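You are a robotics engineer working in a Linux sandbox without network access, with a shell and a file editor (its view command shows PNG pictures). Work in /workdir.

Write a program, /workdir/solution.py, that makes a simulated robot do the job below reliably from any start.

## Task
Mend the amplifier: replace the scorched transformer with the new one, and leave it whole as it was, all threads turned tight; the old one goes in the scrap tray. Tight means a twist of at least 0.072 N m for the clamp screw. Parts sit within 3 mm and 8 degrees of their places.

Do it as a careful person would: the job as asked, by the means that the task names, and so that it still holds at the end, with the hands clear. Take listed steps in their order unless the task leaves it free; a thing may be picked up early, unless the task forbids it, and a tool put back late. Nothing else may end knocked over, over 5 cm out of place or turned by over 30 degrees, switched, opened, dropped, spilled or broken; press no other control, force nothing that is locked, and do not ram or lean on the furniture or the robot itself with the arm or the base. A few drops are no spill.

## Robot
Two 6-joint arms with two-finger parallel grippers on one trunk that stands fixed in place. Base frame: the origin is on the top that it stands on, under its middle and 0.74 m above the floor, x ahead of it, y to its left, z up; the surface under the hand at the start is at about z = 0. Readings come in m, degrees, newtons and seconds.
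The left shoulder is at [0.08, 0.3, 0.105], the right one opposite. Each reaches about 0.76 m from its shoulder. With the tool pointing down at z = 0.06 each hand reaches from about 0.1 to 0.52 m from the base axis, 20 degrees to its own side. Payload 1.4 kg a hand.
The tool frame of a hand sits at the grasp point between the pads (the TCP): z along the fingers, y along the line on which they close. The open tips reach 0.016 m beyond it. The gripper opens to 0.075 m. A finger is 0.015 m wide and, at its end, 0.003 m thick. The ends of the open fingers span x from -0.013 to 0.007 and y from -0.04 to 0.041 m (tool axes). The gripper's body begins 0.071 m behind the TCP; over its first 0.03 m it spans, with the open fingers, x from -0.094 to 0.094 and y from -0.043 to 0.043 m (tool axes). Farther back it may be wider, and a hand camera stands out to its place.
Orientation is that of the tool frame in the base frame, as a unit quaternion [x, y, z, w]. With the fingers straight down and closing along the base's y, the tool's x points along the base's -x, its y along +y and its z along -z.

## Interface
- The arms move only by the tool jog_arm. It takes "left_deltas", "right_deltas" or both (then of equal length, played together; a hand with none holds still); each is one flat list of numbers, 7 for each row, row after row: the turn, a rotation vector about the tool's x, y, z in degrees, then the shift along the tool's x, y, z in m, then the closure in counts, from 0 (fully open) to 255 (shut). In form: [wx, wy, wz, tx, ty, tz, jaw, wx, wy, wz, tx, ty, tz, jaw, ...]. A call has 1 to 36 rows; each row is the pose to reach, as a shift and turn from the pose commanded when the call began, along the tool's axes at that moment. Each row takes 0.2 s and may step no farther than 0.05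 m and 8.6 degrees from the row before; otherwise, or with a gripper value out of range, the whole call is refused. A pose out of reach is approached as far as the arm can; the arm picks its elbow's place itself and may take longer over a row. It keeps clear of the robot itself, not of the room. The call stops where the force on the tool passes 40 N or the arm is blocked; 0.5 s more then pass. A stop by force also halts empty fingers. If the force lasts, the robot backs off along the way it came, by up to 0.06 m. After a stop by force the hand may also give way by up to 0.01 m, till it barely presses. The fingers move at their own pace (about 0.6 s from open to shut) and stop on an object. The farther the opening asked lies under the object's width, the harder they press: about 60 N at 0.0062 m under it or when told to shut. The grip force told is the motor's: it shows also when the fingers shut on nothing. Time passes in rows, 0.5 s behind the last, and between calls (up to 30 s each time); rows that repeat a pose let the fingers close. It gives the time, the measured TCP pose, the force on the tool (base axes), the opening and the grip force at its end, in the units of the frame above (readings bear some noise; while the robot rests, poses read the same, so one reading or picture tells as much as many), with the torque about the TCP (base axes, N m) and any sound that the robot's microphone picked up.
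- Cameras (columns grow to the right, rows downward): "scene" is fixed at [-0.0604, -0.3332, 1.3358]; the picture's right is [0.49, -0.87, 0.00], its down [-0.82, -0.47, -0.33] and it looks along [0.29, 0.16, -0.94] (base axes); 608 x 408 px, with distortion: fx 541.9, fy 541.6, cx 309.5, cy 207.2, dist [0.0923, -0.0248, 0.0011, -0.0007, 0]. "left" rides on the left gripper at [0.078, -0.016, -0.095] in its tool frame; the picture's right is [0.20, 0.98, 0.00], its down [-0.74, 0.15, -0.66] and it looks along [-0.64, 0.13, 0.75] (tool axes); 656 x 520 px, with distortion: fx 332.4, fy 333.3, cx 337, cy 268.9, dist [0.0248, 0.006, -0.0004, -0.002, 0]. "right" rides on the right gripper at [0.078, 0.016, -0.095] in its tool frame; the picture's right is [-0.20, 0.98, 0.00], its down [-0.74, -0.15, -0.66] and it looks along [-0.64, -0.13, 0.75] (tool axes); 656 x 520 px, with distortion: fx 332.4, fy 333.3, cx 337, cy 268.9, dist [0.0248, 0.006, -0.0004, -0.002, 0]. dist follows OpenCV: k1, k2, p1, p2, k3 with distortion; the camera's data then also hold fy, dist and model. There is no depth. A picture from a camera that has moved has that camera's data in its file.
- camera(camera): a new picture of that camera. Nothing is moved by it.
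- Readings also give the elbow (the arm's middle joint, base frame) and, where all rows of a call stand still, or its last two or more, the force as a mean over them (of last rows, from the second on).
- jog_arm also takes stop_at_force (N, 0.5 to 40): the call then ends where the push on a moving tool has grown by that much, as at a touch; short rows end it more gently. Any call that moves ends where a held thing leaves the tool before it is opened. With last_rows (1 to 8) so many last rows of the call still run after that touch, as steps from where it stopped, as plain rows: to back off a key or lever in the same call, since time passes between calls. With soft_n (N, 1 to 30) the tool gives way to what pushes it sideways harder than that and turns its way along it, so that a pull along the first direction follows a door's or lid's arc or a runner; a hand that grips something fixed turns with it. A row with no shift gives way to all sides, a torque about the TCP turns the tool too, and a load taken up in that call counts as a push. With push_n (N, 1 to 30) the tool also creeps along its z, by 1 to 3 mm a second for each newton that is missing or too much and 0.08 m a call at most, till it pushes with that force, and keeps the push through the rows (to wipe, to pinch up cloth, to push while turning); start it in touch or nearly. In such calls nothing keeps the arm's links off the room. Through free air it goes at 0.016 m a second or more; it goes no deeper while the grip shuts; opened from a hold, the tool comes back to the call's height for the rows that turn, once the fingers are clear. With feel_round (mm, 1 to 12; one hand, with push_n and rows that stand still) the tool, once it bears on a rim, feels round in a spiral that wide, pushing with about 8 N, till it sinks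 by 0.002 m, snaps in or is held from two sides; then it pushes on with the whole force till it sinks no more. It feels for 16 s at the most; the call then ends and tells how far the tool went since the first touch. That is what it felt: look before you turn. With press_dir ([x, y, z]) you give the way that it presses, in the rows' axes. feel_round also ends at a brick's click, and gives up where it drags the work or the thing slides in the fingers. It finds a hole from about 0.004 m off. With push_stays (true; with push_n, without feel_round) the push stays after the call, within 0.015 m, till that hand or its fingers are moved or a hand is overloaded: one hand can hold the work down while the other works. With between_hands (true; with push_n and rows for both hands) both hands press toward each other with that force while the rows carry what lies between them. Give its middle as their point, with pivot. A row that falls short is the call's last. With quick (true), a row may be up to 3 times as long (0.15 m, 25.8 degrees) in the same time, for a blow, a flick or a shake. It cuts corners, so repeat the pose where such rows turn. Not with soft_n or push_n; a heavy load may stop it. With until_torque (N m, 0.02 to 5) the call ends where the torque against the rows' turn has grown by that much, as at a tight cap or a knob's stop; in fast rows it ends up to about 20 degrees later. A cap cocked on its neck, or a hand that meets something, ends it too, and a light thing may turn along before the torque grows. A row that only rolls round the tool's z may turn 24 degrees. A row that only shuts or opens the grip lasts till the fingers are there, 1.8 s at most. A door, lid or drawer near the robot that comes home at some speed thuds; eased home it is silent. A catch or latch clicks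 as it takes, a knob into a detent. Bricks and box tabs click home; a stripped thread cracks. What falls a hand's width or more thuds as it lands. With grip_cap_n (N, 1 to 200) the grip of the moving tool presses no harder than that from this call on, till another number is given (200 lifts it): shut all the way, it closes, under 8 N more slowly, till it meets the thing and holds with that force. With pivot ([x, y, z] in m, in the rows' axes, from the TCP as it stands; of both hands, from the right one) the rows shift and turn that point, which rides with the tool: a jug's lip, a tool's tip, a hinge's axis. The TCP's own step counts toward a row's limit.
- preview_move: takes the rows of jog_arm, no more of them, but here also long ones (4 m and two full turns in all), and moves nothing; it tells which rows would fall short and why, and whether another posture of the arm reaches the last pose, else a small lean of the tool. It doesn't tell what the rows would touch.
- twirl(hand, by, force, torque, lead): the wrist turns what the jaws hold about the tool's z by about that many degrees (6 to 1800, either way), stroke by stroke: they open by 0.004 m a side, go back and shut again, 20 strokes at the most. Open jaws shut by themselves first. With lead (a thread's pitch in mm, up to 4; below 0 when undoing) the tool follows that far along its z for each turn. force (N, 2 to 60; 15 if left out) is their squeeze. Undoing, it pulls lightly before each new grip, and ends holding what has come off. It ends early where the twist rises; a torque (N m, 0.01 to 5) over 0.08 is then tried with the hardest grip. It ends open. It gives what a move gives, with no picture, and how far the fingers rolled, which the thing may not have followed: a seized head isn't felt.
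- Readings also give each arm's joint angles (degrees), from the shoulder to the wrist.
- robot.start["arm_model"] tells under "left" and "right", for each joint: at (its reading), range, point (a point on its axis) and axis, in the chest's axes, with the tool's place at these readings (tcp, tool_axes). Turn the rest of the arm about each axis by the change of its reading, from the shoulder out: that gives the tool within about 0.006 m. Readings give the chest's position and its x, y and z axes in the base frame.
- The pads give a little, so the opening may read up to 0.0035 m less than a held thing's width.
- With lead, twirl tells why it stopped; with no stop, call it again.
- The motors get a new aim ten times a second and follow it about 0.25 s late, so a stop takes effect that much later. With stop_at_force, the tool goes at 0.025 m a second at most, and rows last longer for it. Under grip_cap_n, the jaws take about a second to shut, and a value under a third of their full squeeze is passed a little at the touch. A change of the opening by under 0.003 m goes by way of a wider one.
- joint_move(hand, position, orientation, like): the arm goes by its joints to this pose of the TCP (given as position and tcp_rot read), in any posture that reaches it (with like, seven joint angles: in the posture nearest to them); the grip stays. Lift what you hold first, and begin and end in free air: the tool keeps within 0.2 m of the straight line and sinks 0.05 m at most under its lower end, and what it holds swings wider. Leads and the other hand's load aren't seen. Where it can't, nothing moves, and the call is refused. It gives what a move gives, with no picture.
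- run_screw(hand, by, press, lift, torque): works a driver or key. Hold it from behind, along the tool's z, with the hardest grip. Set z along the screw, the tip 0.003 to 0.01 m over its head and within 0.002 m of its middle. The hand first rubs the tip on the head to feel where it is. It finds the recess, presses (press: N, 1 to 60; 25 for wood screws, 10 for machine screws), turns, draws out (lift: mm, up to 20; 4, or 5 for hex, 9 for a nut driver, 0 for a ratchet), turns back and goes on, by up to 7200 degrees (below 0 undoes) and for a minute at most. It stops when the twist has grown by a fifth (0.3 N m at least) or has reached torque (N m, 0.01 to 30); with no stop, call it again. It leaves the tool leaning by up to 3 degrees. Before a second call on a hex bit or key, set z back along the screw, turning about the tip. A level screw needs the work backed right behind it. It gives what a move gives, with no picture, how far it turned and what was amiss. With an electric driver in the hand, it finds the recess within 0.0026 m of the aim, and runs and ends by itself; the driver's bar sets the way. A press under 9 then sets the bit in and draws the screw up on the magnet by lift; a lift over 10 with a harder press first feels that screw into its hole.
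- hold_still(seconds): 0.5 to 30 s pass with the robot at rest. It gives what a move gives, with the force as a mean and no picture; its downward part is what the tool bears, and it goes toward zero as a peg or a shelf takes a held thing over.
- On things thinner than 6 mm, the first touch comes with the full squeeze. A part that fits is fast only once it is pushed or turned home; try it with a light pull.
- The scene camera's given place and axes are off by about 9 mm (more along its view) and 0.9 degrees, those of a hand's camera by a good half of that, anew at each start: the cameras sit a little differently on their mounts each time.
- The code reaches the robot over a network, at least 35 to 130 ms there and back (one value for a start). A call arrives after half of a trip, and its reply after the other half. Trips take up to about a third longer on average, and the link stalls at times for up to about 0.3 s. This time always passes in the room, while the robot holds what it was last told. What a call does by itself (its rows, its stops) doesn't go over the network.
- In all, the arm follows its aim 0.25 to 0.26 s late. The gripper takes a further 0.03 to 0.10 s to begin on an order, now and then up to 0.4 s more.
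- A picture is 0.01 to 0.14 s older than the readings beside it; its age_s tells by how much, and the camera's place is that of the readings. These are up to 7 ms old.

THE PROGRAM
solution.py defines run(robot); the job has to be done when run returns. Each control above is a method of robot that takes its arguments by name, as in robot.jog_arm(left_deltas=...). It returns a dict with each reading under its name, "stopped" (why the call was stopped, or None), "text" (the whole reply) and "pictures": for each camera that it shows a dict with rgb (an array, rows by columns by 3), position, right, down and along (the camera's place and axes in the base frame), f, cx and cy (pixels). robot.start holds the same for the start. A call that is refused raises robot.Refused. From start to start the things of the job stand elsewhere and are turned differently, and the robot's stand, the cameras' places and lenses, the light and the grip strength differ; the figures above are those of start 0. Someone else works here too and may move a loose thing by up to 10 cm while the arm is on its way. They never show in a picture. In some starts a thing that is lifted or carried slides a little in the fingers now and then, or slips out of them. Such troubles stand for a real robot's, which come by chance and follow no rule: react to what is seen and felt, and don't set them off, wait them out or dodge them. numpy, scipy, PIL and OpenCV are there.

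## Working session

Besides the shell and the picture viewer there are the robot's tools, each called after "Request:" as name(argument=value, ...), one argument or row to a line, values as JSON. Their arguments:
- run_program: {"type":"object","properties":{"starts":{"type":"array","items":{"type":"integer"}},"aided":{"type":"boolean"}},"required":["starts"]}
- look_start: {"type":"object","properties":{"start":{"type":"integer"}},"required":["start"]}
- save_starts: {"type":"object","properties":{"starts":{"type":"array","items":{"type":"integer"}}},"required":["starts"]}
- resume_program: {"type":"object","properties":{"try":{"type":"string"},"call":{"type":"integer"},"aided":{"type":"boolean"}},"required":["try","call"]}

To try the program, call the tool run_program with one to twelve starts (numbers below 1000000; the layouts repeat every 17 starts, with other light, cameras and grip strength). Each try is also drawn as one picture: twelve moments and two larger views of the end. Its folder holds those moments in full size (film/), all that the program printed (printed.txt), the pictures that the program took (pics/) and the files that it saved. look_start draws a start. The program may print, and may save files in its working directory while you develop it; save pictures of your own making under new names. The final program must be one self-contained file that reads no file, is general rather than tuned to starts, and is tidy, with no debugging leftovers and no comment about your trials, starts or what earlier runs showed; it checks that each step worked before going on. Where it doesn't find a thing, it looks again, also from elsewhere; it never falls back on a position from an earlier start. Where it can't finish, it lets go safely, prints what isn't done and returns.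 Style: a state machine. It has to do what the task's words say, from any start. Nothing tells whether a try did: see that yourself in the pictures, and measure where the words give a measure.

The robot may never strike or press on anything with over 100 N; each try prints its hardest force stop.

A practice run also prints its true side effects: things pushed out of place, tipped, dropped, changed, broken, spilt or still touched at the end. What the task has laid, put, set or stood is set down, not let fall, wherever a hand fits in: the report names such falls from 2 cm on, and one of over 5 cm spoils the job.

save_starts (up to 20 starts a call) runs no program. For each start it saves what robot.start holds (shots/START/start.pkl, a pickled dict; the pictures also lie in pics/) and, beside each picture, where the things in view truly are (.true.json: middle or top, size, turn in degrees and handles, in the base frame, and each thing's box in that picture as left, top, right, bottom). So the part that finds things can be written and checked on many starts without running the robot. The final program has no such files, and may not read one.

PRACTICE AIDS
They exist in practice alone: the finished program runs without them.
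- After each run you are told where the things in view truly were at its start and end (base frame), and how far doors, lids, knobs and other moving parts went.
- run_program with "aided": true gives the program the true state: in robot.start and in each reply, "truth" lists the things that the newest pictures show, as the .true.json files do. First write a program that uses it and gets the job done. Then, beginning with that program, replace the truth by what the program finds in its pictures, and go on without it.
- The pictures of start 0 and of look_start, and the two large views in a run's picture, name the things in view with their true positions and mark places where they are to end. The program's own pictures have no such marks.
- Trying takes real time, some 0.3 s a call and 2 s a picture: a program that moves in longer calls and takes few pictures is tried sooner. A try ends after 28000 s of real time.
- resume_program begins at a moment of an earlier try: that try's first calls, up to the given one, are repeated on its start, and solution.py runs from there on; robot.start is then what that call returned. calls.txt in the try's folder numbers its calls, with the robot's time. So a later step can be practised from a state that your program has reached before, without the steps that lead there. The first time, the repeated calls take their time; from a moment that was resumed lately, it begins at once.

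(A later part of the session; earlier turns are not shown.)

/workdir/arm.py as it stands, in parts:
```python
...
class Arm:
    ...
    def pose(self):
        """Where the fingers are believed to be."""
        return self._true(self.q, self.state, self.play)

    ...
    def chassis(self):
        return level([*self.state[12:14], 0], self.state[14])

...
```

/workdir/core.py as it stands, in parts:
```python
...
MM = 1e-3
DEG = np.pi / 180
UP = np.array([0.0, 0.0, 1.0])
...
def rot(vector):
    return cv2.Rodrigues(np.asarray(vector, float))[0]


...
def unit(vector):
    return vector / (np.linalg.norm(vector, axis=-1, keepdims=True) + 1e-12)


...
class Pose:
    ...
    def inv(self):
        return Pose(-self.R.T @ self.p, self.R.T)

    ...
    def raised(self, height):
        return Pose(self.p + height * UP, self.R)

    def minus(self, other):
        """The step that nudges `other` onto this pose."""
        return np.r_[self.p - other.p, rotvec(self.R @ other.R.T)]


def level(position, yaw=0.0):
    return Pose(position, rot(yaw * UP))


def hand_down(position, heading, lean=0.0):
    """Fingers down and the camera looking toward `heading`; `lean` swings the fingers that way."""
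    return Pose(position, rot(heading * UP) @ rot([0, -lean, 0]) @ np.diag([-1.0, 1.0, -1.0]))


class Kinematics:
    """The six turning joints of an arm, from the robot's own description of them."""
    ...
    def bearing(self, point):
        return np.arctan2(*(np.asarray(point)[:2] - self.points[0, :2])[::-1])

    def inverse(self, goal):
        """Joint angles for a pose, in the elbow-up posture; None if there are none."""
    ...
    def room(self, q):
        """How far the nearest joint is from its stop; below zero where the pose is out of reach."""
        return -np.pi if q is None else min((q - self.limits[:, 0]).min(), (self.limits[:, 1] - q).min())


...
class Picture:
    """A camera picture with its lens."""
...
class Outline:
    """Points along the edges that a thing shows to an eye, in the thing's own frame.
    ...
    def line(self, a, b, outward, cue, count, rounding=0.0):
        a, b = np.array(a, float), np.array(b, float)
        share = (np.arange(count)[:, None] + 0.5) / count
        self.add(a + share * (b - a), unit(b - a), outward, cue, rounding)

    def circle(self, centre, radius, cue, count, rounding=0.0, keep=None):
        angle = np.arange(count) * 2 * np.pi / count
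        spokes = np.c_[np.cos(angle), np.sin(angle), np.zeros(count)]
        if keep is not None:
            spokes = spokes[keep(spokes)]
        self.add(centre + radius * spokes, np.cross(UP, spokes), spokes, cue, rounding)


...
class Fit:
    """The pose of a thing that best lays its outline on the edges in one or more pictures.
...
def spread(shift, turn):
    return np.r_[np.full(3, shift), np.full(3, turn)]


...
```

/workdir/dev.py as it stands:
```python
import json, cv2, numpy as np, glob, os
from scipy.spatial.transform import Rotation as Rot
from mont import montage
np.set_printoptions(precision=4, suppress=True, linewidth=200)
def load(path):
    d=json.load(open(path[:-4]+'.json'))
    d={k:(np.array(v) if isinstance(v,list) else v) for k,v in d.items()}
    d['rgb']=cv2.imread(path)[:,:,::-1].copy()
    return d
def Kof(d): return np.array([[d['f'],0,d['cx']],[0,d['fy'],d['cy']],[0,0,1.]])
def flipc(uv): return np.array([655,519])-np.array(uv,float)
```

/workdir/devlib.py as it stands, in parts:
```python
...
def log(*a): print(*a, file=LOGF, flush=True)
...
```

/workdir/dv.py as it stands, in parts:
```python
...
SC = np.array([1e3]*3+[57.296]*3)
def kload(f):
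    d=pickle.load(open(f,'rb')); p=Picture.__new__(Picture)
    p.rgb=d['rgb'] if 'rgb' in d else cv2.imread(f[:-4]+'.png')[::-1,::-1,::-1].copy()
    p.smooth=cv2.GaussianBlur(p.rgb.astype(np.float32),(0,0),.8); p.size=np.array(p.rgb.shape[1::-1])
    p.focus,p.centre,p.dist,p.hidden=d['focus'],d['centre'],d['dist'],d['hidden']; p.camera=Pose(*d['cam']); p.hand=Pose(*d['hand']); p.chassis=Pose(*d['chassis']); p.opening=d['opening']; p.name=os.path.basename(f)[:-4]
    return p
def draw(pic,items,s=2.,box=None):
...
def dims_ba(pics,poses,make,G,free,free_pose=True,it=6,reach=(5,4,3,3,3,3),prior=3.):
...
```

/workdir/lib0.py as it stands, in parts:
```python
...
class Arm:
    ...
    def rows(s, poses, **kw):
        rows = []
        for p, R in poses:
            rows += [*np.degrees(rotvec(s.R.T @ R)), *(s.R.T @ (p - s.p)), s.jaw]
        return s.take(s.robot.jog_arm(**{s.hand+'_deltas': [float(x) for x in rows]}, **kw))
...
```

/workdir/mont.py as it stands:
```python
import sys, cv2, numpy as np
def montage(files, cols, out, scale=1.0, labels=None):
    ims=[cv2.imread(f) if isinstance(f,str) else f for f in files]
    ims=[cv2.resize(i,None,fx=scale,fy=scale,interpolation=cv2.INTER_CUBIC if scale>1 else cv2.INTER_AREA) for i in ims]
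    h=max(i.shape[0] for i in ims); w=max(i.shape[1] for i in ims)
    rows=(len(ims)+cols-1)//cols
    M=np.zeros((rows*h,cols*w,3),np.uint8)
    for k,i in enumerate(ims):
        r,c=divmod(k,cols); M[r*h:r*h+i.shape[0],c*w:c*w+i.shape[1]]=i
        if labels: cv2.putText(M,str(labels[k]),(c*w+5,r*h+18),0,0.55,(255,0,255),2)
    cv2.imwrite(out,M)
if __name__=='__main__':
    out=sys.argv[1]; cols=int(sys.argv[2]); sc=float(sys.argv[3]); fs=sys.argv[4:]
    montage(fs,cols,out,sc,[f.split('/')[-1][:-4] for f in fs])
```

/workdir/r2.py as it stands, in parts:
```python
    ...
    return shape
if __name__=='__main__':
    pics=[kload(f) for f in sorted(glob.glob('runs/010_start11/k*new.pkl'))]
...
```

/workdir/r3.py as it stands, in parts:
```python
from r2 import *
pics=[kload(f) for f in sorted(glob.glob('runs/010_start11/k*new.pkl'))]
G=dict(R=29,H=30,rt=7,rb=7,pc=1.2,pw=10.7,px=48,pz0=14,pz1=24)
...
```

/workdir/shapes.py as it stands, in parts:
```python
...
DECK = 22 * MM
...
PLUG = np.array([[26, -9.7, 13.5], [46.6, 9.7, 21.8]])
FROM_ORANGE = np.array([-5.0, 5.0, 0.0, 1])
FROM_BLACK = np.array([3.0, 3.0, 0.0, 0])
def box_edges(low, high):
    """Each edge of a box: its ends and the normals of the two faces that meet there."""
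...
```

```bash
cd /workdir; grep -v '^ sight' runs/014_start11/log.txt | sed 's/right_//g; s/clamp //g; s/| position: \[[^]]*\]//' | cut -c1-520
```

```text
shut time_s: 638.1  | ft_force: [-1.2, 1.7, 1.1] | mean force: [-0.21, 0.91, 0.81] | torque: [-0.17, 0.03, -0.03] | width: 0.0072 | gripper_force: 54.5
turned 0.075 42.6 time_s: 639.2  | ft_force: [1.5, 1.9, 2.9] | torque: [0.15, -0.12, -0.08] | width: 0.0072 | gripper_force: 53.9 | stopped in row 2 (right hand): the torque grew by the amount asked; the commanded pose is now the measured one
time_s: 640.8  | ft_force: [1.3, 1.2, 2.7] | mean force: [1.43, 1.74, 1.82] | torque: [-0.02, 0.0, -0.07] | width: 0.0072 | gripper_force: 54.0
[('disc', [0.276, -0.122, 0.053], -90.0, 0), ('screw', [0.276, -0.122, 0.052], 58.0, 0)]
shut time_s: 647.8  | ft_force: [0.0, 0.2, 0.1] | mean force: [-0.31, -0.12, 0.28] | torque: [0.0, -0.02, -0.01] | width: 0.0076 | gripper_force: 54.1
turned 0.1 42.7 time_s: 648.9  | ft_force: [0.1, -0.1, 0.8] | torque: [0.17, 0.0, -0.07] | width: 0.0076 | gripper_force: 53.9 | stopped in row 2 (right hand): the torque grew by the amount asked; the commanded pose is now the measured one
time_s: 650.5  | ft_force: [-0.5, 1.0, 0.0] | mean force: [0.15, 0.66, 0.58] | torque: [-0.06, 0.02, -0.06] | width: 0.0076 | gripper_force: 53.5
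[('disc', [0.276, -0.122, 0.053], -90.0, 0), ('screw', [0.276, -0.122, 0.052], 58.0, 0)]
shut time_s: 657.3  | ft_force: [1.1, 1.0, 0.5] | mean force: [0.62, 1.76, 0.61] | torque: [-0.02, 0.02, 0.01] | width: 0.0076 | gripper_force: 53.9
turned 0.14 41.8 time_s: 658.4  | ft_force: [1.8, 3.0, 2.2] | torque: [-0.05, 0.05, -0.09] | width: 0.0072 | gripper_force: 53.9 | stopped in row 3 (right hand): the torque grew by the amount asked; the commanded pose is now the measured one
time_s: 660.1  | ft_force: [0.7, 2.0, 2.1] | mean force: [1.41, 1.94, 1.72] | torque: [-0.03, 0.05, -0.08] | width: 0.0072 | gripper_force: 54.1
[('disc', [0.276, -0.122, 0.053], -90.0, 0), ('screw', [0.276, -0.122, 0.052], 58.0, 0)]
shut time_s: 665.8  | ft_force: [-0.9, -0.7, 0.1] | mean force: [-0.73, -1.58, -0.1] | torque: [-0.09, 0.03, -0.04] | width: 0.0072 | gripper_force: 54.1
turned 0.2 38.1 time_s: 667.4  | ft_force: [0.8, 0.9, 0.2] | torque: [-0.1, -0.03, -0.01] | width: 0.0072 | gripper_force: 54.3 | stopped in row 3 (right hand): the torque grew by the amount asked; the commanded pose is now the measured one
time_s: 669.0  | ft_force: [0.6, 1.1, 1.1] | mean force: [0.76, 1.26, 0.52] | torque: [-0.02, 0.02, 0.01] | width: 0.0072 | gripper_force: 54.3
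[('disc', [0.276, -0.122, 0.053], -90.0, 0), ('screw', [0.276, -0.122, 0.052], 54.0, 0)]
shut time_s: 676.0  | ft_force: [0.3, 0.4, 0.1] | mean force: [-0.23, 0.02, 0.22] | torque: [0.0, -0.01, 0.0] | width: 0.0076 | gripper_force: 54.2
turned 0.3 -44.5 time_s: 686.7  | ft_force: [-1.4, -0.7, -0.8] | torque: [0.09, 0.04, 0.21] | width: 0.0076 | gripper_force: 54.1
time_s: 688.3  | ft_force: [-2.0, -0.7, -0.2] | mean force: [-1.55, -0.64, 0.14] | torque: [0.05, -0.21, 0.16] | width: 0.0076 | gripper_force: 54.2
[('disc', [0.276, -0.122, 0.053], -91.0, 0), ('screw', [0.276, -0.122, 0.052], 29.0, 0)]
time_s: 705.4  | ft_force: [1.1, 0.2, 1.1] | mean force: [0.84, 0.74, 0.76] | torque: [-0.02, 0.02, -0.03] | width: 0.0144 | gripper_force: 0.0 | fingers rolled: 0.0 | strokes: 2 | stopped: the twist at the wrist rose to the torque asked for
[('disc', [0.276, -0.122, 0.053], -91.0, 0), ('screw', [0.276, -0.122, 0.052], 28.0, 0)]
```

```bash
cd /workdir && cat >> dv.py <<'EOF'
import json
def truth(n):
    T={}
    for c in ('scene','right','left'):
        d=json.load(open(f'/workdir/shots/{n}/pics/000_{c}.true.json'))
        for t in (d if isinstance(d,list) else d['things']): T.setdefault(t['name'],t)
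    return T
def layout(n):
    T={}
    for k in range(n%17,51,17):
        for a,b in truth(k).items(): T.setdefault(a,b)
    return T
def true_poses(n):
    T=layout(n); c=T['amplifier chassis']; C=level([*c['centre'][:2],0],c['yaw']*DEG)@level([-.035,-.008,0])
    t=T.get('new transformer'); N=level(np.array(t['centre'])-.015*UP,t['yaw']*DEG)@level([-.0095,0,0]) if t else None
    t=T['scrap tray']; return C,N,level([*t['centre'][:2],0],t['yaw']*DEG),T
EOF
cat > r4.py <<'EOF'
from dv import *
s=pickle.load(open('shots/11/start.pkl','rb')); K=Kinematics(s,'right')
print('J7 axis in tool', K.tool.inv(K.points[5])*1e3)
ok=lambda g,m=4: K.room(K.inverse(g))>m*DEG
for n in range(17):
    C,N,Y,T=true_poses(n); b=K.bearing(C.p); r=lambda p: np.hypot(*(p[:2]-K.points[0,:2]))
    hs=[h for h in range(-130,131,5) if ok(hand_down(C.p+.085*UP,b+h*DEG))]
    gaps=[h for h in range(hs[0],hs[-1],5) if h not in hs] if hs else None
    near=min((Y([sx*.02,sy*.045,0]) for sx in (-1,1) for sy in (-1,1)),key=r)
    lean=[l for l in range(0,45,2) if ok(hand_down(near+.07*UP,K.bearing(near),l*DEG),2)][0]
    lf=T.get('leaflet'); lx=lf['centre'][0]-.097 if lf else np.nan
    s0=pickle.load(open(f'shots/{n}/start.pkl','rb'))
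    print(n,f'post r {r(C.p):.3f} beta {(b-C.yaw)/DEG:.0f} sweep {hs[0],hs[-1]} {gaps} tray r {r(near):.3f} lean {lean} | leaf-post {lx-C.p[0]:.3f} | ring r {r(N.p):.3f} b {K.bearing(N.p)/DEG:.0f} yaw {N.yaw/DEG:.0f} inC {C.inv(N.p)[:2]*1e3} leaf-ring {lx-N.p[0]:.3f} {N.p[1]-lf["centre"][1]:.2f} cam',np.array(s0['pictures']['scene']['position']))
EOF
python3 r4.py
```

```text
J7 axis in tool [ -43.94    0.01 -130.99]
0 post r 0.274 beta 148 sweep (-120, 120) [] tray r 0.429 lean 0 | leaf-post 0.243 | ring r 0.426 b -8 yaw 156 inC [109.09 262.87] leaf-ring 0.051 -0.17 cam [-0.06 -0.33  1.34]
1 post r 0.302 beta 131 sweep (-120, 120) [] tray r 0.451 lean 4 | leaf-post 0.210 | ring r 0.305 b -13 yaw -11 inC [288.72  64.11] leaf-ring 0.126 -0.22 cam [-0.29  0.54  0.46]
2 post r 0.279 beta 144 sweep (-120, 120) [] tray r 0.484 lean 10 | leaf-post 0.236 | ring r 0.332 b -19 yaw 23 inC [221.61 169.84] leaf-ring 0.152 -0.24 cam [-0.42  0.88  0.45]
3 post r 0.371 beta 130 sweep (-120, 120) [] tray r 0.456 lean 4 | leaf-post 0.131 | ring r 0.306 b -8 yaw 38 inC [274.55  20.88] leaf-ring 0.119 -0.25 cam [0.05 0.76 0.31]
4 post r 0.302 beta 97 sweep (-120, 120) [] tray r 0.556 lean 26 | leaf-post 0.304 | ring r 0.343 b -1 yaw 11 inC [292.95 -71.15] leaf-ring 0.138 -0.23 cam [-0.53  1.31  0.52]
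5 post r 0.243 beta 132 sweep (-120, 120) [] tray r 0.448 lean 4 | leaf-post 0.290 | ring r 0.338 b -8 yaw 91 inC [206.96 155.19] leaf-ring 0.139 -0.15 cam [-0.34  0.54  0.41]
6 post r 0.241 beta 104 sweep (-120, 120) [] tray r 0.354 lean 0 | leaf-post 0.150 | ring r 0.336 b -38 yaw -41 inC [303.82  -6.4 ] leaf-ring 0.109 -0.26 cam [-0.31  0.52  0.52]
7 post r 0.277 beta 152 sweep (-120, 120) [] tray r 0.458 lean 6 | leaf-post 0.223 | ring r 0.259 b -21 yaw -172 inC [261.9  130.08] leaf-ring 0.176 -0.29 cam [-0.39  0.86  0.59]
8 post r 0.248 beta 108 sweep (-120, 120) [] tray r 0.453 lean 4 | leaf-post 0.274 | ring r 0.406 b 8 yaw 68 inC [135.22 165.93] leaf-ring 0.078 -0.05 cam [-1.45  1.99  0.78]
9 post r 0.377 beta 124 sweep (-120, 120) [] tray r 0.454 lean 4 | leaf-post 0.124 | ring r 0.232 b 51 yaw 8 inC [  34.35 -162.42] leaf-ring 0.285 0.04 cam [0.01 0.8  0.43]
10 post r 0.235 beta 132 sweep (-120, 120) [] tray r 0.451 lean 4 | leaf-post 0.324 | ring r 0.408 b -9 yaw 45 inC [260.99 218.81] leaf-ring 0.079 -0.20 cam [-0.49  0.89  0.53]
11 post r 0.280 beta 125 sweep (-120, 120) [] tray r 0.510 lean 16 | leaf-post 0.184 | ring r 0.335 b -21 yaw 41 inC [301.65  76.4 ] leaf-ring 0.087 -0.24 cam [-0.04  0.04  1.  ]
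12 post r 0.234 beta 81 sweep (-120, 120) [] tray r 0.455 lean 4 | leaf-post 0.268 | ring r 0.346 b -25 yaw -141 inC [ 286.08 -102.55] leaf-ring 0.148 -0.21 cam [-0.14 -0.3   1.34]
13 post r 0.373 beta 112 sweep (-120, 120) [] tray r 0.474 lean 8 | leaf-post 0.118 | ring r 0.212 b 2 yaw 146 inC [ 126.83 -135.54] leaf-ring 0.256 -0.11 cam [-0.3   0.81  0.86]
14 post r 0.249 beta 133 sweep (-120, 120) [] tray r 0.420 lean 0 | leaf-post 0.246 | ring r 0.354 b -0 yaw 93 inC [209.39 170.16] leaf-ring 0.055 -0.19 cam [-0.46  0.93  0.47]
15 post r 0.365 beta 139 sweep (-120, 120) [] tray r 0.477 lean 8 | leaf-post 0.142 | ring r 0.307 b -6 yaw 41 inC [244.05  64.53] leaf-ring 0.129 -0.15 cam [-0.09 -0.01  0.62]
16 post r 0.290 beta 159 sweep (-120, 120) [] tray r 0.490 lean 12 | leaf-post 0.207 | ring r 0.358 b -17 yaw 143 inC [231.52 250.67] leaf-ring 0.066 -0.25 cam [-0.13 -0.13  1.36]
```

```bash
cd /workdir && python3 -c "
from dev import *
montage([f'shots/{n}/pics/000_scene.png' for n in (0,3,8,9,13,14,2,5,7)],3,'view/a.png',1,[0,3,8,9,13,14,2,5,7])"
```

```text
(no output)
```

View /workdir/view/a.png

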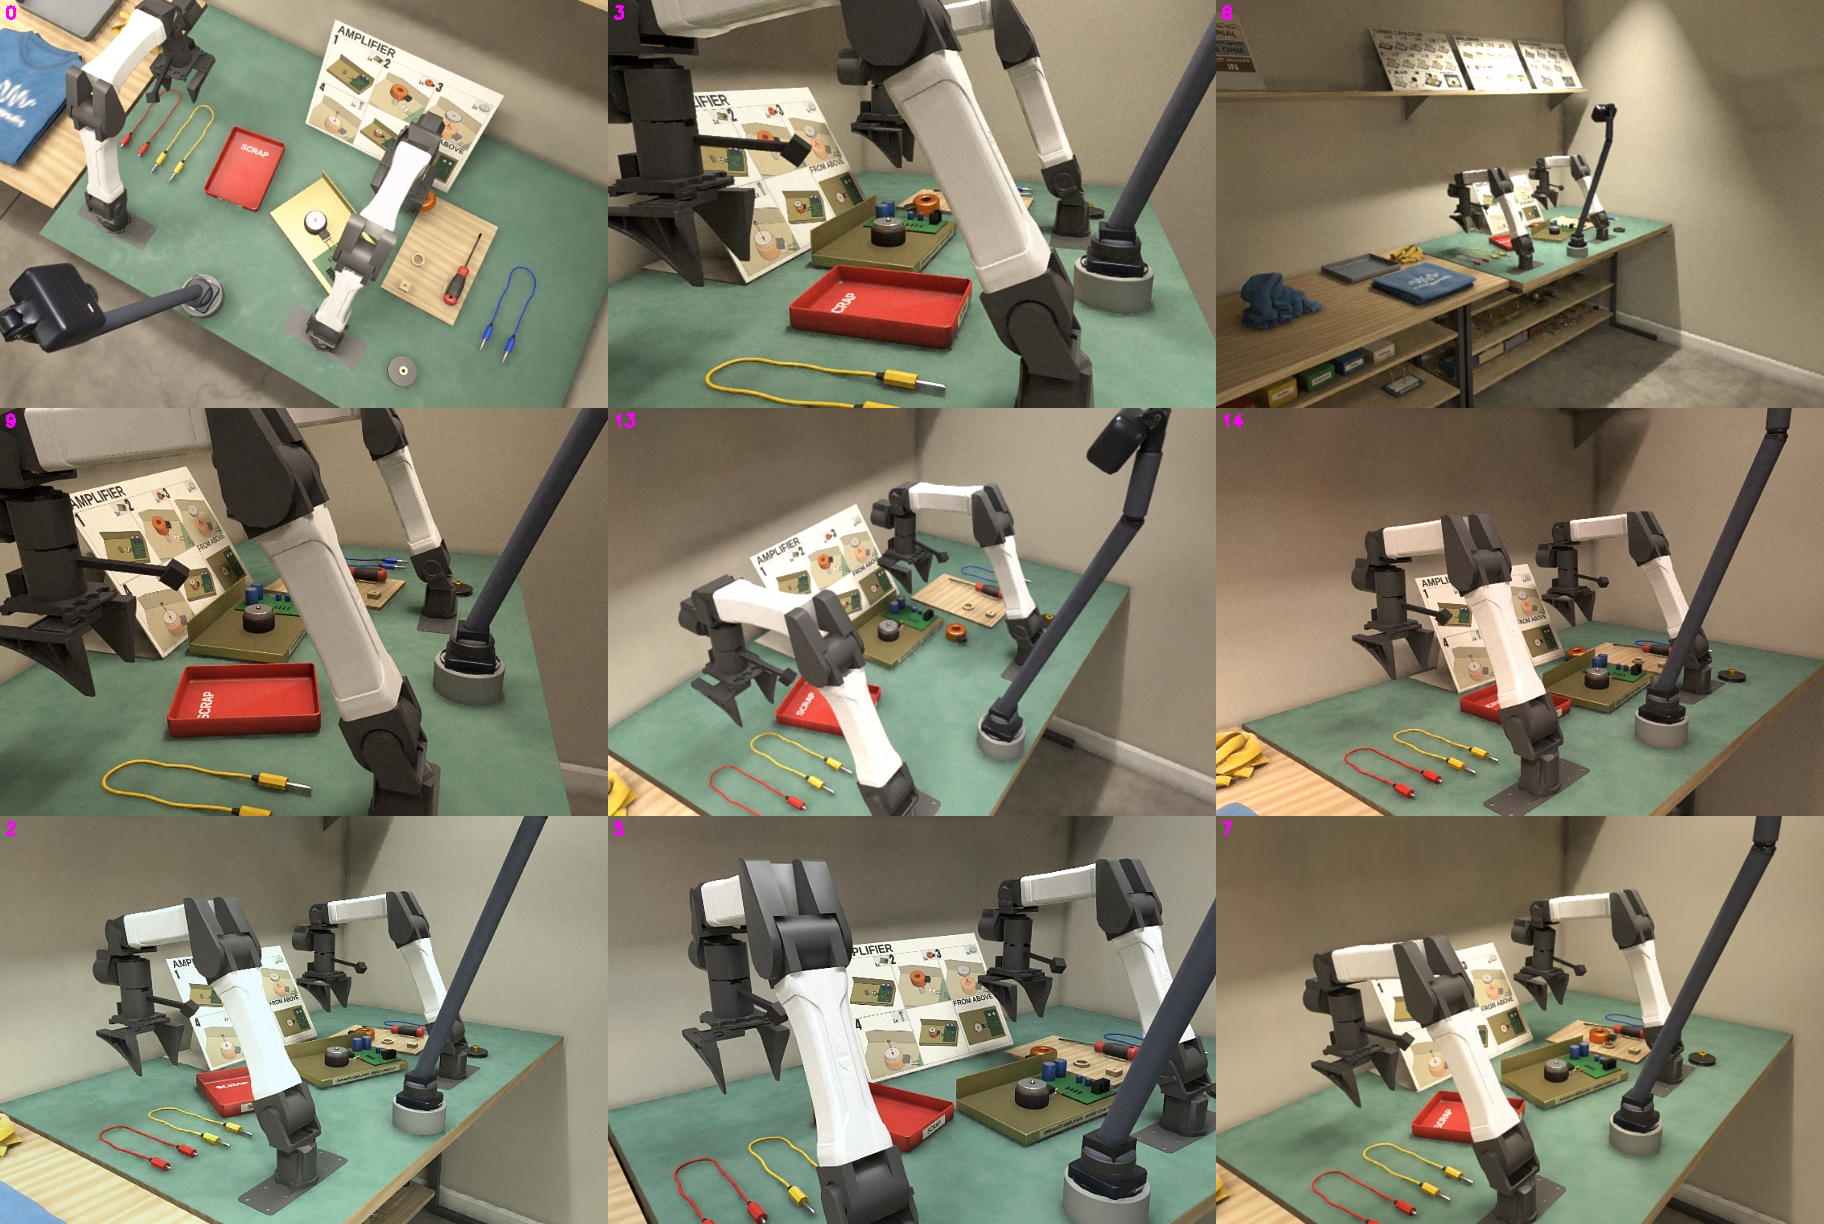

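```bash
cd /workdir && cat > r5.py <<'EOF'
from dv import *
# chroma histograms of the right/left start pictures
ims=[]
for n in (0,1,2,3,5,9,13,14,20,25,33,42):
    s=pickle.load(open(f'shots/{n}/start.pkl','rb'))
    p=Picture(s['pictures']['right']); L=np.log(p.smooth+5)
    u=(L[...,0]-L[...,1]).ravel(); v=(L[...,2]-L[...,1]).ravel(); w=p.smooth.max(2).ravel()>45
    H=np.histogram2d(v[w],u[w],bins=(150,200),range=((-1.5,.75),(-1,2)))[0]
    H=cv2.applyColorMap((np.log1p(H)/np.log(3000)*255).clip(0,255).astype(np.uint8),cv2.COLORMAP_JET); H=cv2.resize(H,(320,240))
    for x in (-.5,0,.5,1,1.5): cv2.line(H,(int((x+1)/3*320),0),(int((x+1)/3*320),240),(255,255,255) if x==0 else (128,128,128))
    for y in (-1,-.5,0,.5): cv2.line(H,(0,int((y+1.5)/2.25*240)),(320,int((y+1.5)/2.25*240)),(255,255,255) if y==0 else (128,128,128))
    ims+=[cv2.resize(p.rgb[::-1,::-1,::-1],(303,240)),H]
montage(ims,6,'view/a.png')
EOF
python3 r5.py
```

```text
(no output)
```

View /workdir/view/a.png

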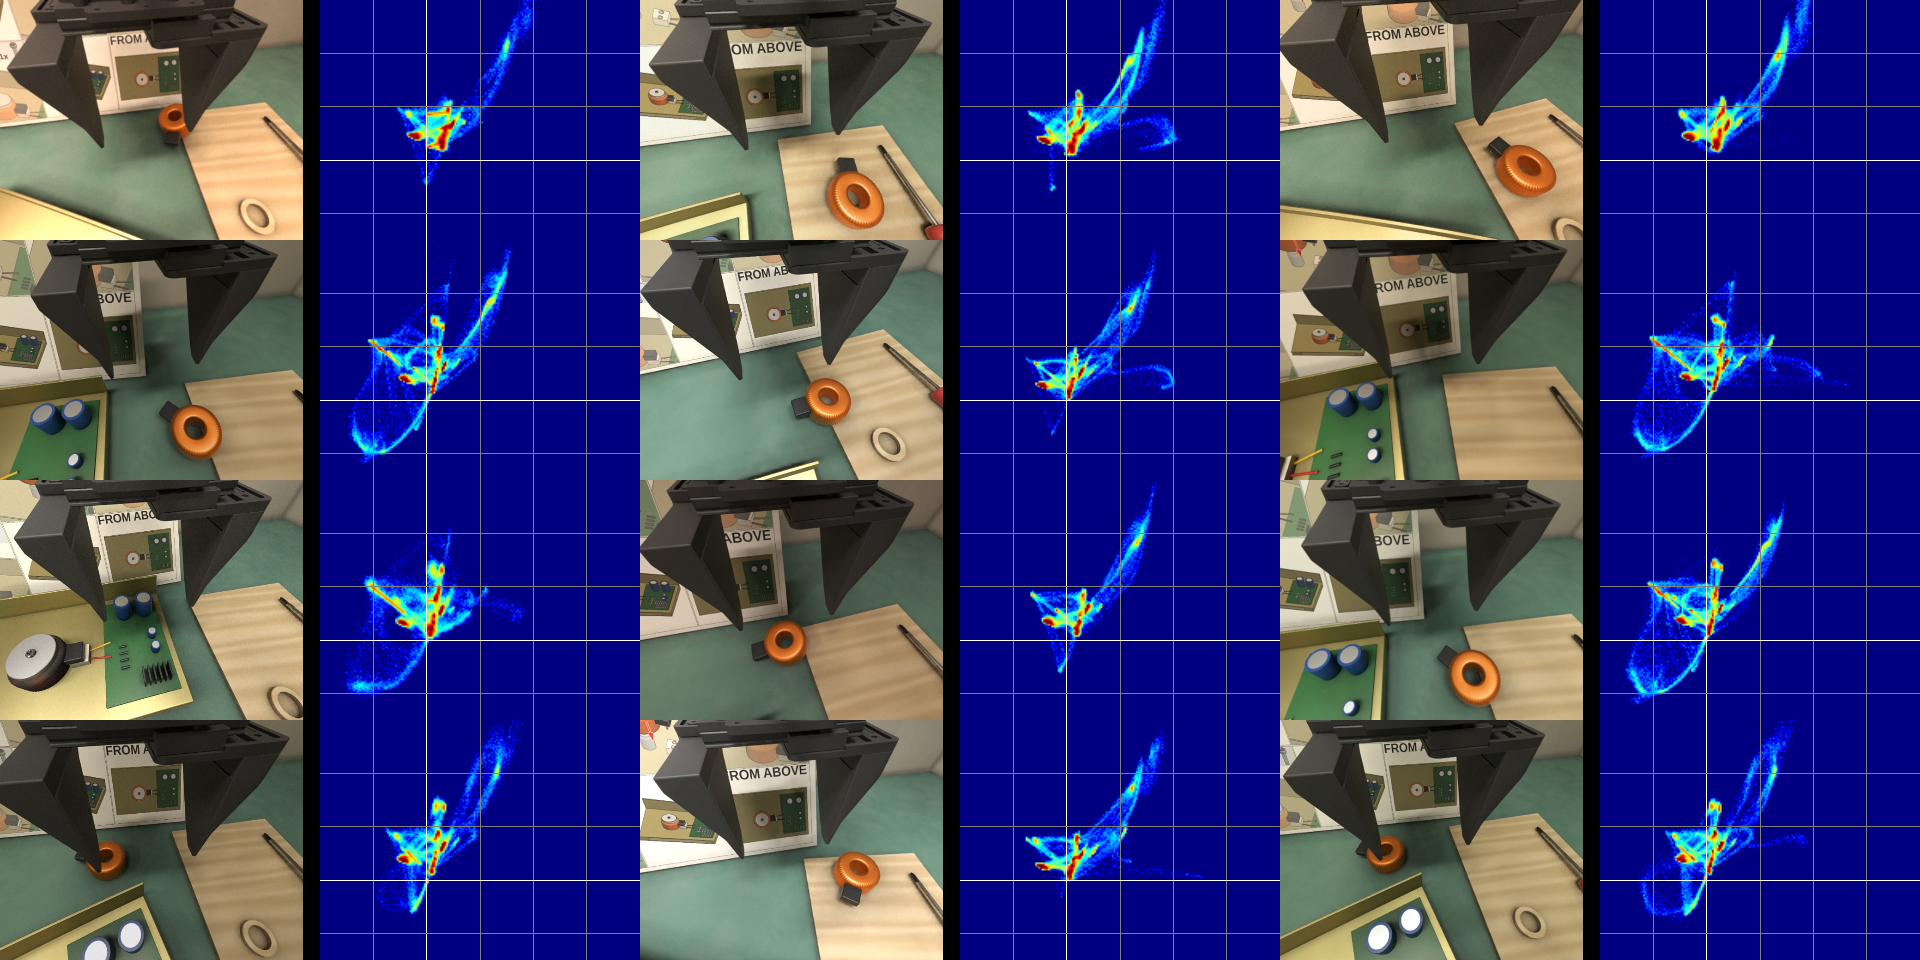

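```bash
cd /workdir && cat > r6.py <<'EOF'
from dv import *
import copy
def bare(p):
    q=copy.copy(p); q.hidden=np.zeros_like(p.hidden); return q
def make(G):
    def f(eye, cue=FROM_ORANGE):
        outline = Outline(eye / MM); eye = outline.eye
        PL=np.array([[26,-G['pw'],G['pz0']],[G['px'],G['pw'],G['pz1']]])
        for height, rounding, side in ((30-G['rt'], G['rt'], 1), (G['rb'], G['rb'], -1)):
            outline.circle([0, 0, height], G['R'] - rounding, cue, 72, rounding,
                           lambda spokes: side * (29 - spokes @ eye) * (eye[2] - height) > 0)
        for side in (-1, 1):
            spoke = rot(UP * side * np.arccos(min(1, 29 / np.hypot(*eye[:2])))) @ unit(eye * [1, 1, 0])
            outline.line(G['R'] * spoke + 5 * UP, G['R'] * spoke + 23 * UP, spoke, cue, 6)
        if G['hole']: outline.circle([0,0,G['hz']],G['hr'],np.array([2.5,2.5,2.5,0]),30,keep=lambda s:s@unit(eye*[1,1,0])>G['keep'])
        ring_rows = len(outline.rows)
        for a, b, normals in box_edges(*PL):
            facing=normals @ unit(eye - (a+b)/2) - .3*(normals[:,2]==0)*(a[2]==b[2])
            if np.prod(facing) < 0:
                outline.line(a, b, normals.sum(0), FROM_BLACK, int(np.linalg.norm(b - a) / 1.7), 1.2)
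        points = outline.rows[:, None, :3]
        sight = points + unit(eye - points) * np.arange(0, 70, 1.5)[:, None]
        in_plug = ((sight > PLUG[0] - 3) & (sight < PLUG[1] + 3)).all(2)
        in_ring = np.hypot(np.maximum(np.hypot(sight[..., 0], sight[..., 1]) - 22, 0), np.maximum(np.abs(sight[..., 2] - 14) - 9, 0)) < 8.5
        outline.rows = outline.rows[~np.vstack([in_plug[:ring_rows], in_ring[ring_rows:]]).any(1)]
        outline.rows[:, :3] *= MM
        return outline
    return f
if __name__=='__main__':
    A=[kload(f) for f in sorted(glob.glob('runs/010_start11/k*new.pkl'))]; B=[kload(f) for f in sorted(glob.glob('runs/011_start11/k*.pkl'))]
    pics=A+B[:2]+[bare(p) for p in (B[3],B[4],B[17],B[18])]+[B[19]]
    g=level([.3685,-.4178,.009],41.5*DEG); ref=[g]*11+[p.chassis.raised(DECK) for p in pics[11:]]
    G=dict(R=29,rt=7,rb=5,pw=9.7,px=46.6,pz0=13.5,pz1=21.8,hole=0,hz=29,hr=12.5,keep=-.1)
    def rep(G):
        for p,r in zip(pics,ref):
            f=Fit([(p,p.camera)],make(G),r,spread(.01,15*DEG),(6,4,3,3,3)); print(p.name,f.hits,f.shown,f.pose.minus(r)*SC)
    rep(G)
    # dimensions with tilt and height held at the truth
    import dv
    def ba(G,free):
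        poses=ref
        for k in range(4):
            poses=[Fit([(p,p.camera)],make(G),r,np.r_[.01,.01,.0002,.1*DEG,.1*DEG,3*DEG],(4,3,3),q).pose for p,r,q in zip(pics,ref,poses)]
            G,_=dims_ba(pics,poses,make,G,free,False,it=1,reach=(4,))
        return G,poses
    G['hole']=1
    G,poses=ba(G,['R','rt','rb','pw','px','pz0','pz1','hz','hr']); rep(G)
    montage([draw(pics[i],[(make(G),poses[i])],2,(200,170,450,430)) for i in (1,3,4,6,10,11,12,13)],4,'view/a.png')
EOF
python3 r6.py | sed 's/np.float64//g' | grep -v med
```

```text
k20_new 114 114 [ 0.2  -0.3  -0.56 -1.73  0.41  0.12]
k21_new 114 114 [ 0.   -0.05 -0.56 -2.01  0.77  0.17]
k22_new 104 104 [-0.88 -0.74 -1.2  -1.96  1.02  0.07]
k23_new 102 113 [-0.68  0.34 -0.72 -1.75  1.75  0.05]
k24_new 116 117 [ 0.35 -0.11  0.08 -1.84  0.8   0.25]
k25_new 115 116 [-0.05 -0.01  0.73 -2.15  0.59  0.15]
k26_new 90 108 [ 0.33 -0.16 -0.48 -1.46  1.    0.09]
k00_h45 103 113 [-0.9  -0.16 -1.22 -1.99  1.68  0.35]
k01_h35 102 113 [-0.91 -0.7  -1.   -1.93  1.48  0.13]
k03_h0 102 108 [-0.4   0.01 -0.99 -1.75  1.28  0.11]
k04_gripped 98 108 [-0.77  0.58 -1.15 -1.78  1.51  0.13]
k17_s-1 90 113 [ 0.65  0.13  0.89  0.58  0.97 -0.27]
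k18_open 95 109 [ 0.81  0.89  1.63  1.44 -0.67 -0.1 ]
k19_up 86 113 [-0.05  1.7   1.4   5.82  1.82  0.28]
{'R': ((28.94), (0.03)), 'rt': ((6.94), (0.1)), 'rb': ((4.98), (0.2)), 'pw': ((9.7), (0.04)), 'px': ((46.57), (0.05)), 'pz0': ((13.6), (0.26)), 'pz1': ((21.29), (0.16)), 'hz': ((28.97), (0.23)), 'hr': ((12.62), (0.08))}
{'R': ((28.9), (0.03)), 'rt': ((6.87), (0.1)), 'rb': ((5.03), (0.2)), 'pw': ((9.7), (0.03)), 'px': ((46.59), (0.05)), 'pz0': ((13.55), (0.26)), 'pz1': ((21.03), (0.12)), 'hz': ((28.98), (0.21)), 'hr': ((12.72), (0.08))}
{'R': ((28.87), (0.03)), 'rt': ((6.75), (0.1)), 'rb': ((5.05), (0.2)), 'pw': ((9.69), (0.03)), 'px': ((46.62), (0.04)), 'pz0': ((13.38), (0.26)), 'pz1': ((20.88), (0.11)), 'hz': ((29.02), (0.2)), 'hr': ((12.81), (0.07))}
{'R': ((28.85), (0.03)), 'rt': ((6.64), (0.1)), 'rb': ((5.09), (0.2)), 'pw': ((9.69), (0.03)), 'px': ((46.64), (0.04)), 'pz0': ((13.19), (0.25)), 'pz1': ((20.8), (0.11)), 'hz': ((29.07), (0.2)), 'hr': ((12.89), (0.07))}
k20_new 127 130 [-0.06  0.02  0.14 -1.45 -0.07 -0.24]
k21_new 130 130 [-0.14  0.24 -0.   -1.75  0.06 -0.19]
k22_new 118 120 [-0.81 -0.36 -0.88 -1.5   0.45 -0.21]
k23_new 116 129 [-0.27  0.58 -0.42 -1.44  0.58 -0.04]
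k24_new 131 132 [ 0.3  -0.02  0.36 -0.95 -0.47  0.15]
k25_new 129 132 [ 0.06 -0.09  1.03 -1.08 -0.38  0.31]
k26_new 103 124 [ 0.96  0.38  0.06 -0.79 -0.44 -0.1 ]
k00_h45 117 129 [-0.52  0.07 -0.94 -1.69  0.57  0.27]
k01_h35 118 129 [-0.52 -0.42 -0.68 -1.46  0.42  0.02]
k03_h0 114 124 [-0.    0.32 -0.69 -1.28  0.16 -0.02]
k04_gripped 113 128 [-0.41  0.88 -0.86 -1.28  0.46 -0.02]
k17_s-1 99 129 [ 0.85 -0.32  1.2  -0.53  0.18 -0.11]
k18_open 105 124 [ 0.89  0.49  1.84  0.4  -1.01 -0.07]
k19_up 109 125 [ 0.62  0.48  1.56  0.75 -1.08  0.56]
```

View /workdir/view/a.png

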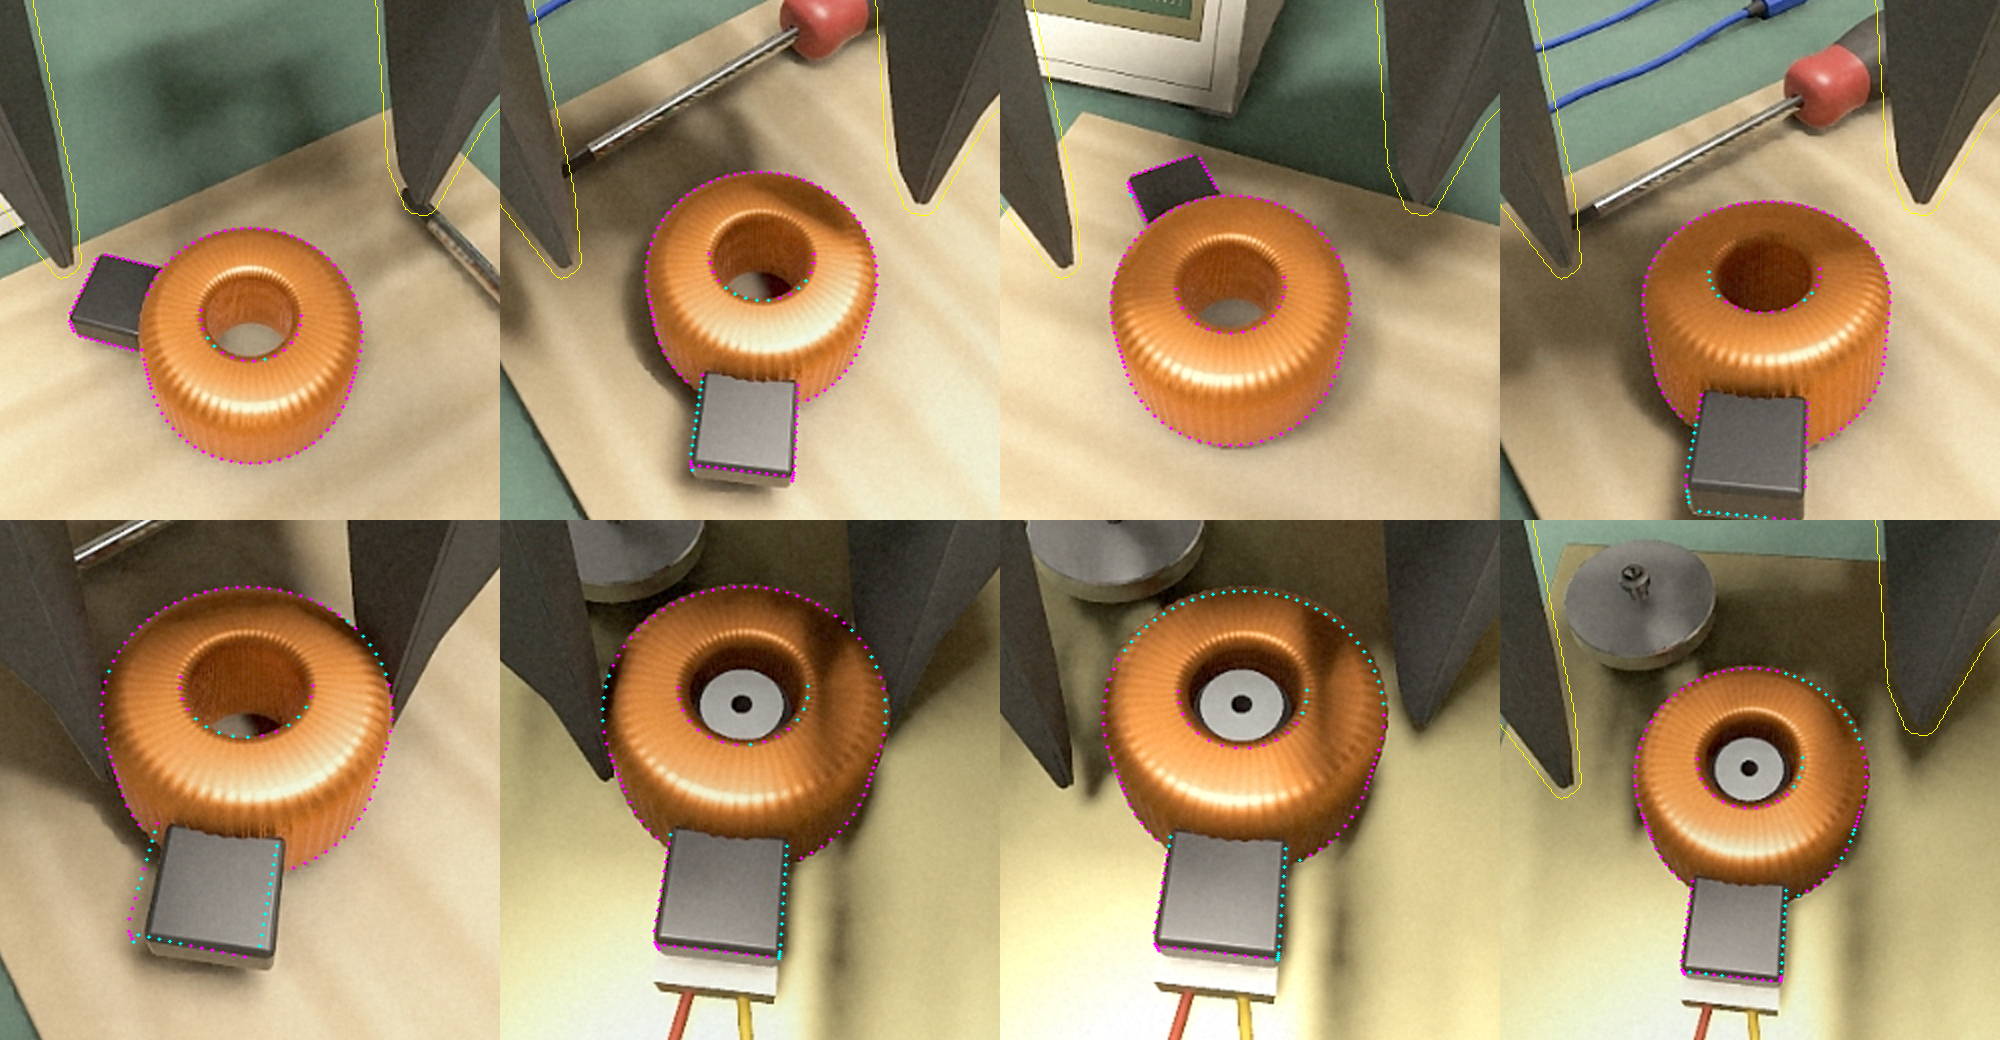

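```bash
cd /workdir && cat > r7.py <<'EOF'
from r6 import *
A=[kload(f) for f in sorted(glob.glob('runs/009_start11/k*.pkl'))]; B=[kload(f) for f in sorted(glob.glob('runs/012_start11/k*.pkl'))]
seat=lambda p:p.chassis.raised(.06); park=lambda p:p.chassis@level([-.0615,-.042,.036])
inh=A[2].hand.inv@seat(A[2]); inh2=B[4].hand.inv@park(B[4])
cases=[(A[0],seat(A[0])),(A[1],seat(A[1]))]+[(bare(A[i]),A[i].hand@inh) for i in (2,4,5)]+[(A[11],park(A[11]))]+[(B[i],park(B[i])) for i in (0,1,3)]+[(bare(B[i]),B[i].hand@inh2) for i in (4,5,8)]+[(bare(B[12]),seat(B[12])),(B[13],seat(B[13]))]
def mk(cue,side):
    def f(eye):
        o=Outline(eye/MM); e=o.eye; d=unit(e*[1,1,0])
        if not side: o.circle([0,0,0],23.67,np.array(cue),60)
        else:
            o.circle([0,0,-.7],23.3,np.array(cue),60,.6,keep=lambda s:s@e<24)
            o.circle([0,0,0],23.5,np.array(side),60,keep=lambda s:s@e>=24)
        o.rows[:,:3]*=MM; return o
    return f
V={'old':mk([0,0,-3.3,0],0),'gb':mk([0,4,-4,0],0),'gbc':mk([2,3,-5,1],0),'mix':mk([3,3,-6,1],[3,3,-6,1])}
for p,r in cases:
    out=[]
    for k,sh in V.items():
        f=Fit([(p,p.camera)],sh,r,spread(.005,.5*DEG),(6,4,3,3)); out.append(f'{f.hits}/{f.shown} {np.round(f.pose.minus(r)[:3]*1e3,1)}')
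    print(p.name.ljust(12),*[o.ljust(28) for o in out])
montage([draw(p,[(V['gbc'],Fit([(p,p.camera)],V['gbc'],r,spread(.005,.5*DEG),(6,4,3,3)).pose)],2,(220,190,420,370)) for p,r in cases[:1]+cases[2:5]+cases[7:10]+cases[11:]],5,'view/a.png')
G=dict(R=28.9,rt=6.8,rb=5,pw=9.7,px=46.6,pz0=13.3,pz1=21,hole=0,hz=29,hr=12.8,keep=-.1)
C=[kload(f) for f in sorted(glob.glob('runs/010_start11/k*.pkl'))]
for p in A[12:15]+C[:2]+[bare(C[2])]:
    r=p.chassis.raised(DECK); f=Fit([(p,p.camera)],lambda e:make(G)(e,FROM_BLACK),r,spread(.005,3*DEG),(6,4,3,3)); print(p.name,f.hits,f.shown,f.pose.minus(r)*SC)
EOF
python3 r7.py
```

```text
k00_above    59/60 [-0.6 -0.9  1.3]       45/60 [-0.1 -0.3  0.4]       31/60 [-0.7 -1.1  1.6]       32/60 [-0.9 -1.1  2. ]      
k01_around   54/60 [-0.8 -1.1  1.3]       46/60 [-0.8 -1.1  1.2]       37/60 [-0.7 -1.1  1.2]       37/60 [-1.  -1.5  1.8]      
k02_gripped  50/60 [-1.  -1.1  1.4]       39/60 [-1.  -1.2  1.6]       30/60 [ 0.1  0.1 -0.1]       31/60 [-0.2 -0.2  0.5]      
k04_lift38   38/60 [ 0.  -0.6  0.2]       49/60 [-0.2 -0.7  0.7]       47/60 [-0.8 -0.8  1. ]       44/60 [-1.2 -1.3  1.8]      
k05_low      38/60 [-1.  -1.   1.3]       28/60 [-1.  -1.1  1.4]       24/60 [-0.9 -1.   1.3]       24/60 [-1.2 -1.4  2. ]      
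k11_parked   58/60 [ 1.2 -0.1 -0.1]       58/60 [ 1.2 -0.1 -0.1]       55/60 [ 0.5 -1.3  2.1]       54/60 [ 0.3 -1.4  2.5]      
k00_h40      58/60 [1.6 0.5 0.8]          58/60 [1.6 0.5 0.8]          56/60 [ 0.1 -0.4  3.1]       55/60 [-0.2 -0.5  3.6]      
k01_h18      54/60 [1.1 1.1 1.3]          54/60 [1.1 1.1 1.3]          56/60 [-0.1  0.5  2.9]       55/60 [-0.6  0.3  3.6]      
k03_h0       48/60 [-0.7  0.1  2.7]       48/60 [-0.7  0.1  2.7]       55/60 [-0.7  0.1  2.8]       56/60 [-1.  -0.   3.2]      
k04_gripped  48/60 [-0.5  0.4  2.6]       37/60 [-0.6  0.   2.9]       46/60 [-0.2  0.5  2.2]       40/60 [-0.8  0.2  3.2]      
k05_over     47/60 [-0.5  0.2  2.7]       42/60 [-0.6  0.1  2.9]       41/60 [-0.4 -0.1  2.7]       39/60 [-0.9 -0.4  3.5]      
k08_s9       48/60 [-0.5  0.1  2.8]       43/60 [-0.6  0.   3. ]       41/60 [-0.5 -0.   2.8]       39/60 [-1.  -0.3  3.7]      
k12_s0       50/60 [-0.8 -0.5  1.2]       44/60 [-0.9 -0.6  1.4]       40/60 [-0.8 -0.7  1.4]       38/60 [-1.4 -1.   2.3]      
k13_up       60/60 [ 0.4 -0.3  1.1]       60/60 [ 0.4 -0.3  1.1]       53/60 [-0.2 -0.7  2. ]       50/60 [-0.8 -0.9  2.9]      
k12_bare 96 108 [ 0.47 -1.3   2.29 -0.4   0.08 -0.46]
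k13_bare2 97 105 [ 0.07 -0.58  1.83 -0.42 -0.46 -0.22]
k14_lean 90 106 [ 0.8  -1.97  2.03 -0.69 -0.2  -0.73]
k00_above 93 105 [ 0.04 -1.67  1.94 -0.73 -0.08 -0.5 ]
k01_around 89 98 [ 0.06 -1.84  1.62 -0.79 -0.01 -0.42]
k02_gripped 80 103 [ 0.19 -1.8   1.71 -0.78 -0.09 -0.33]
```

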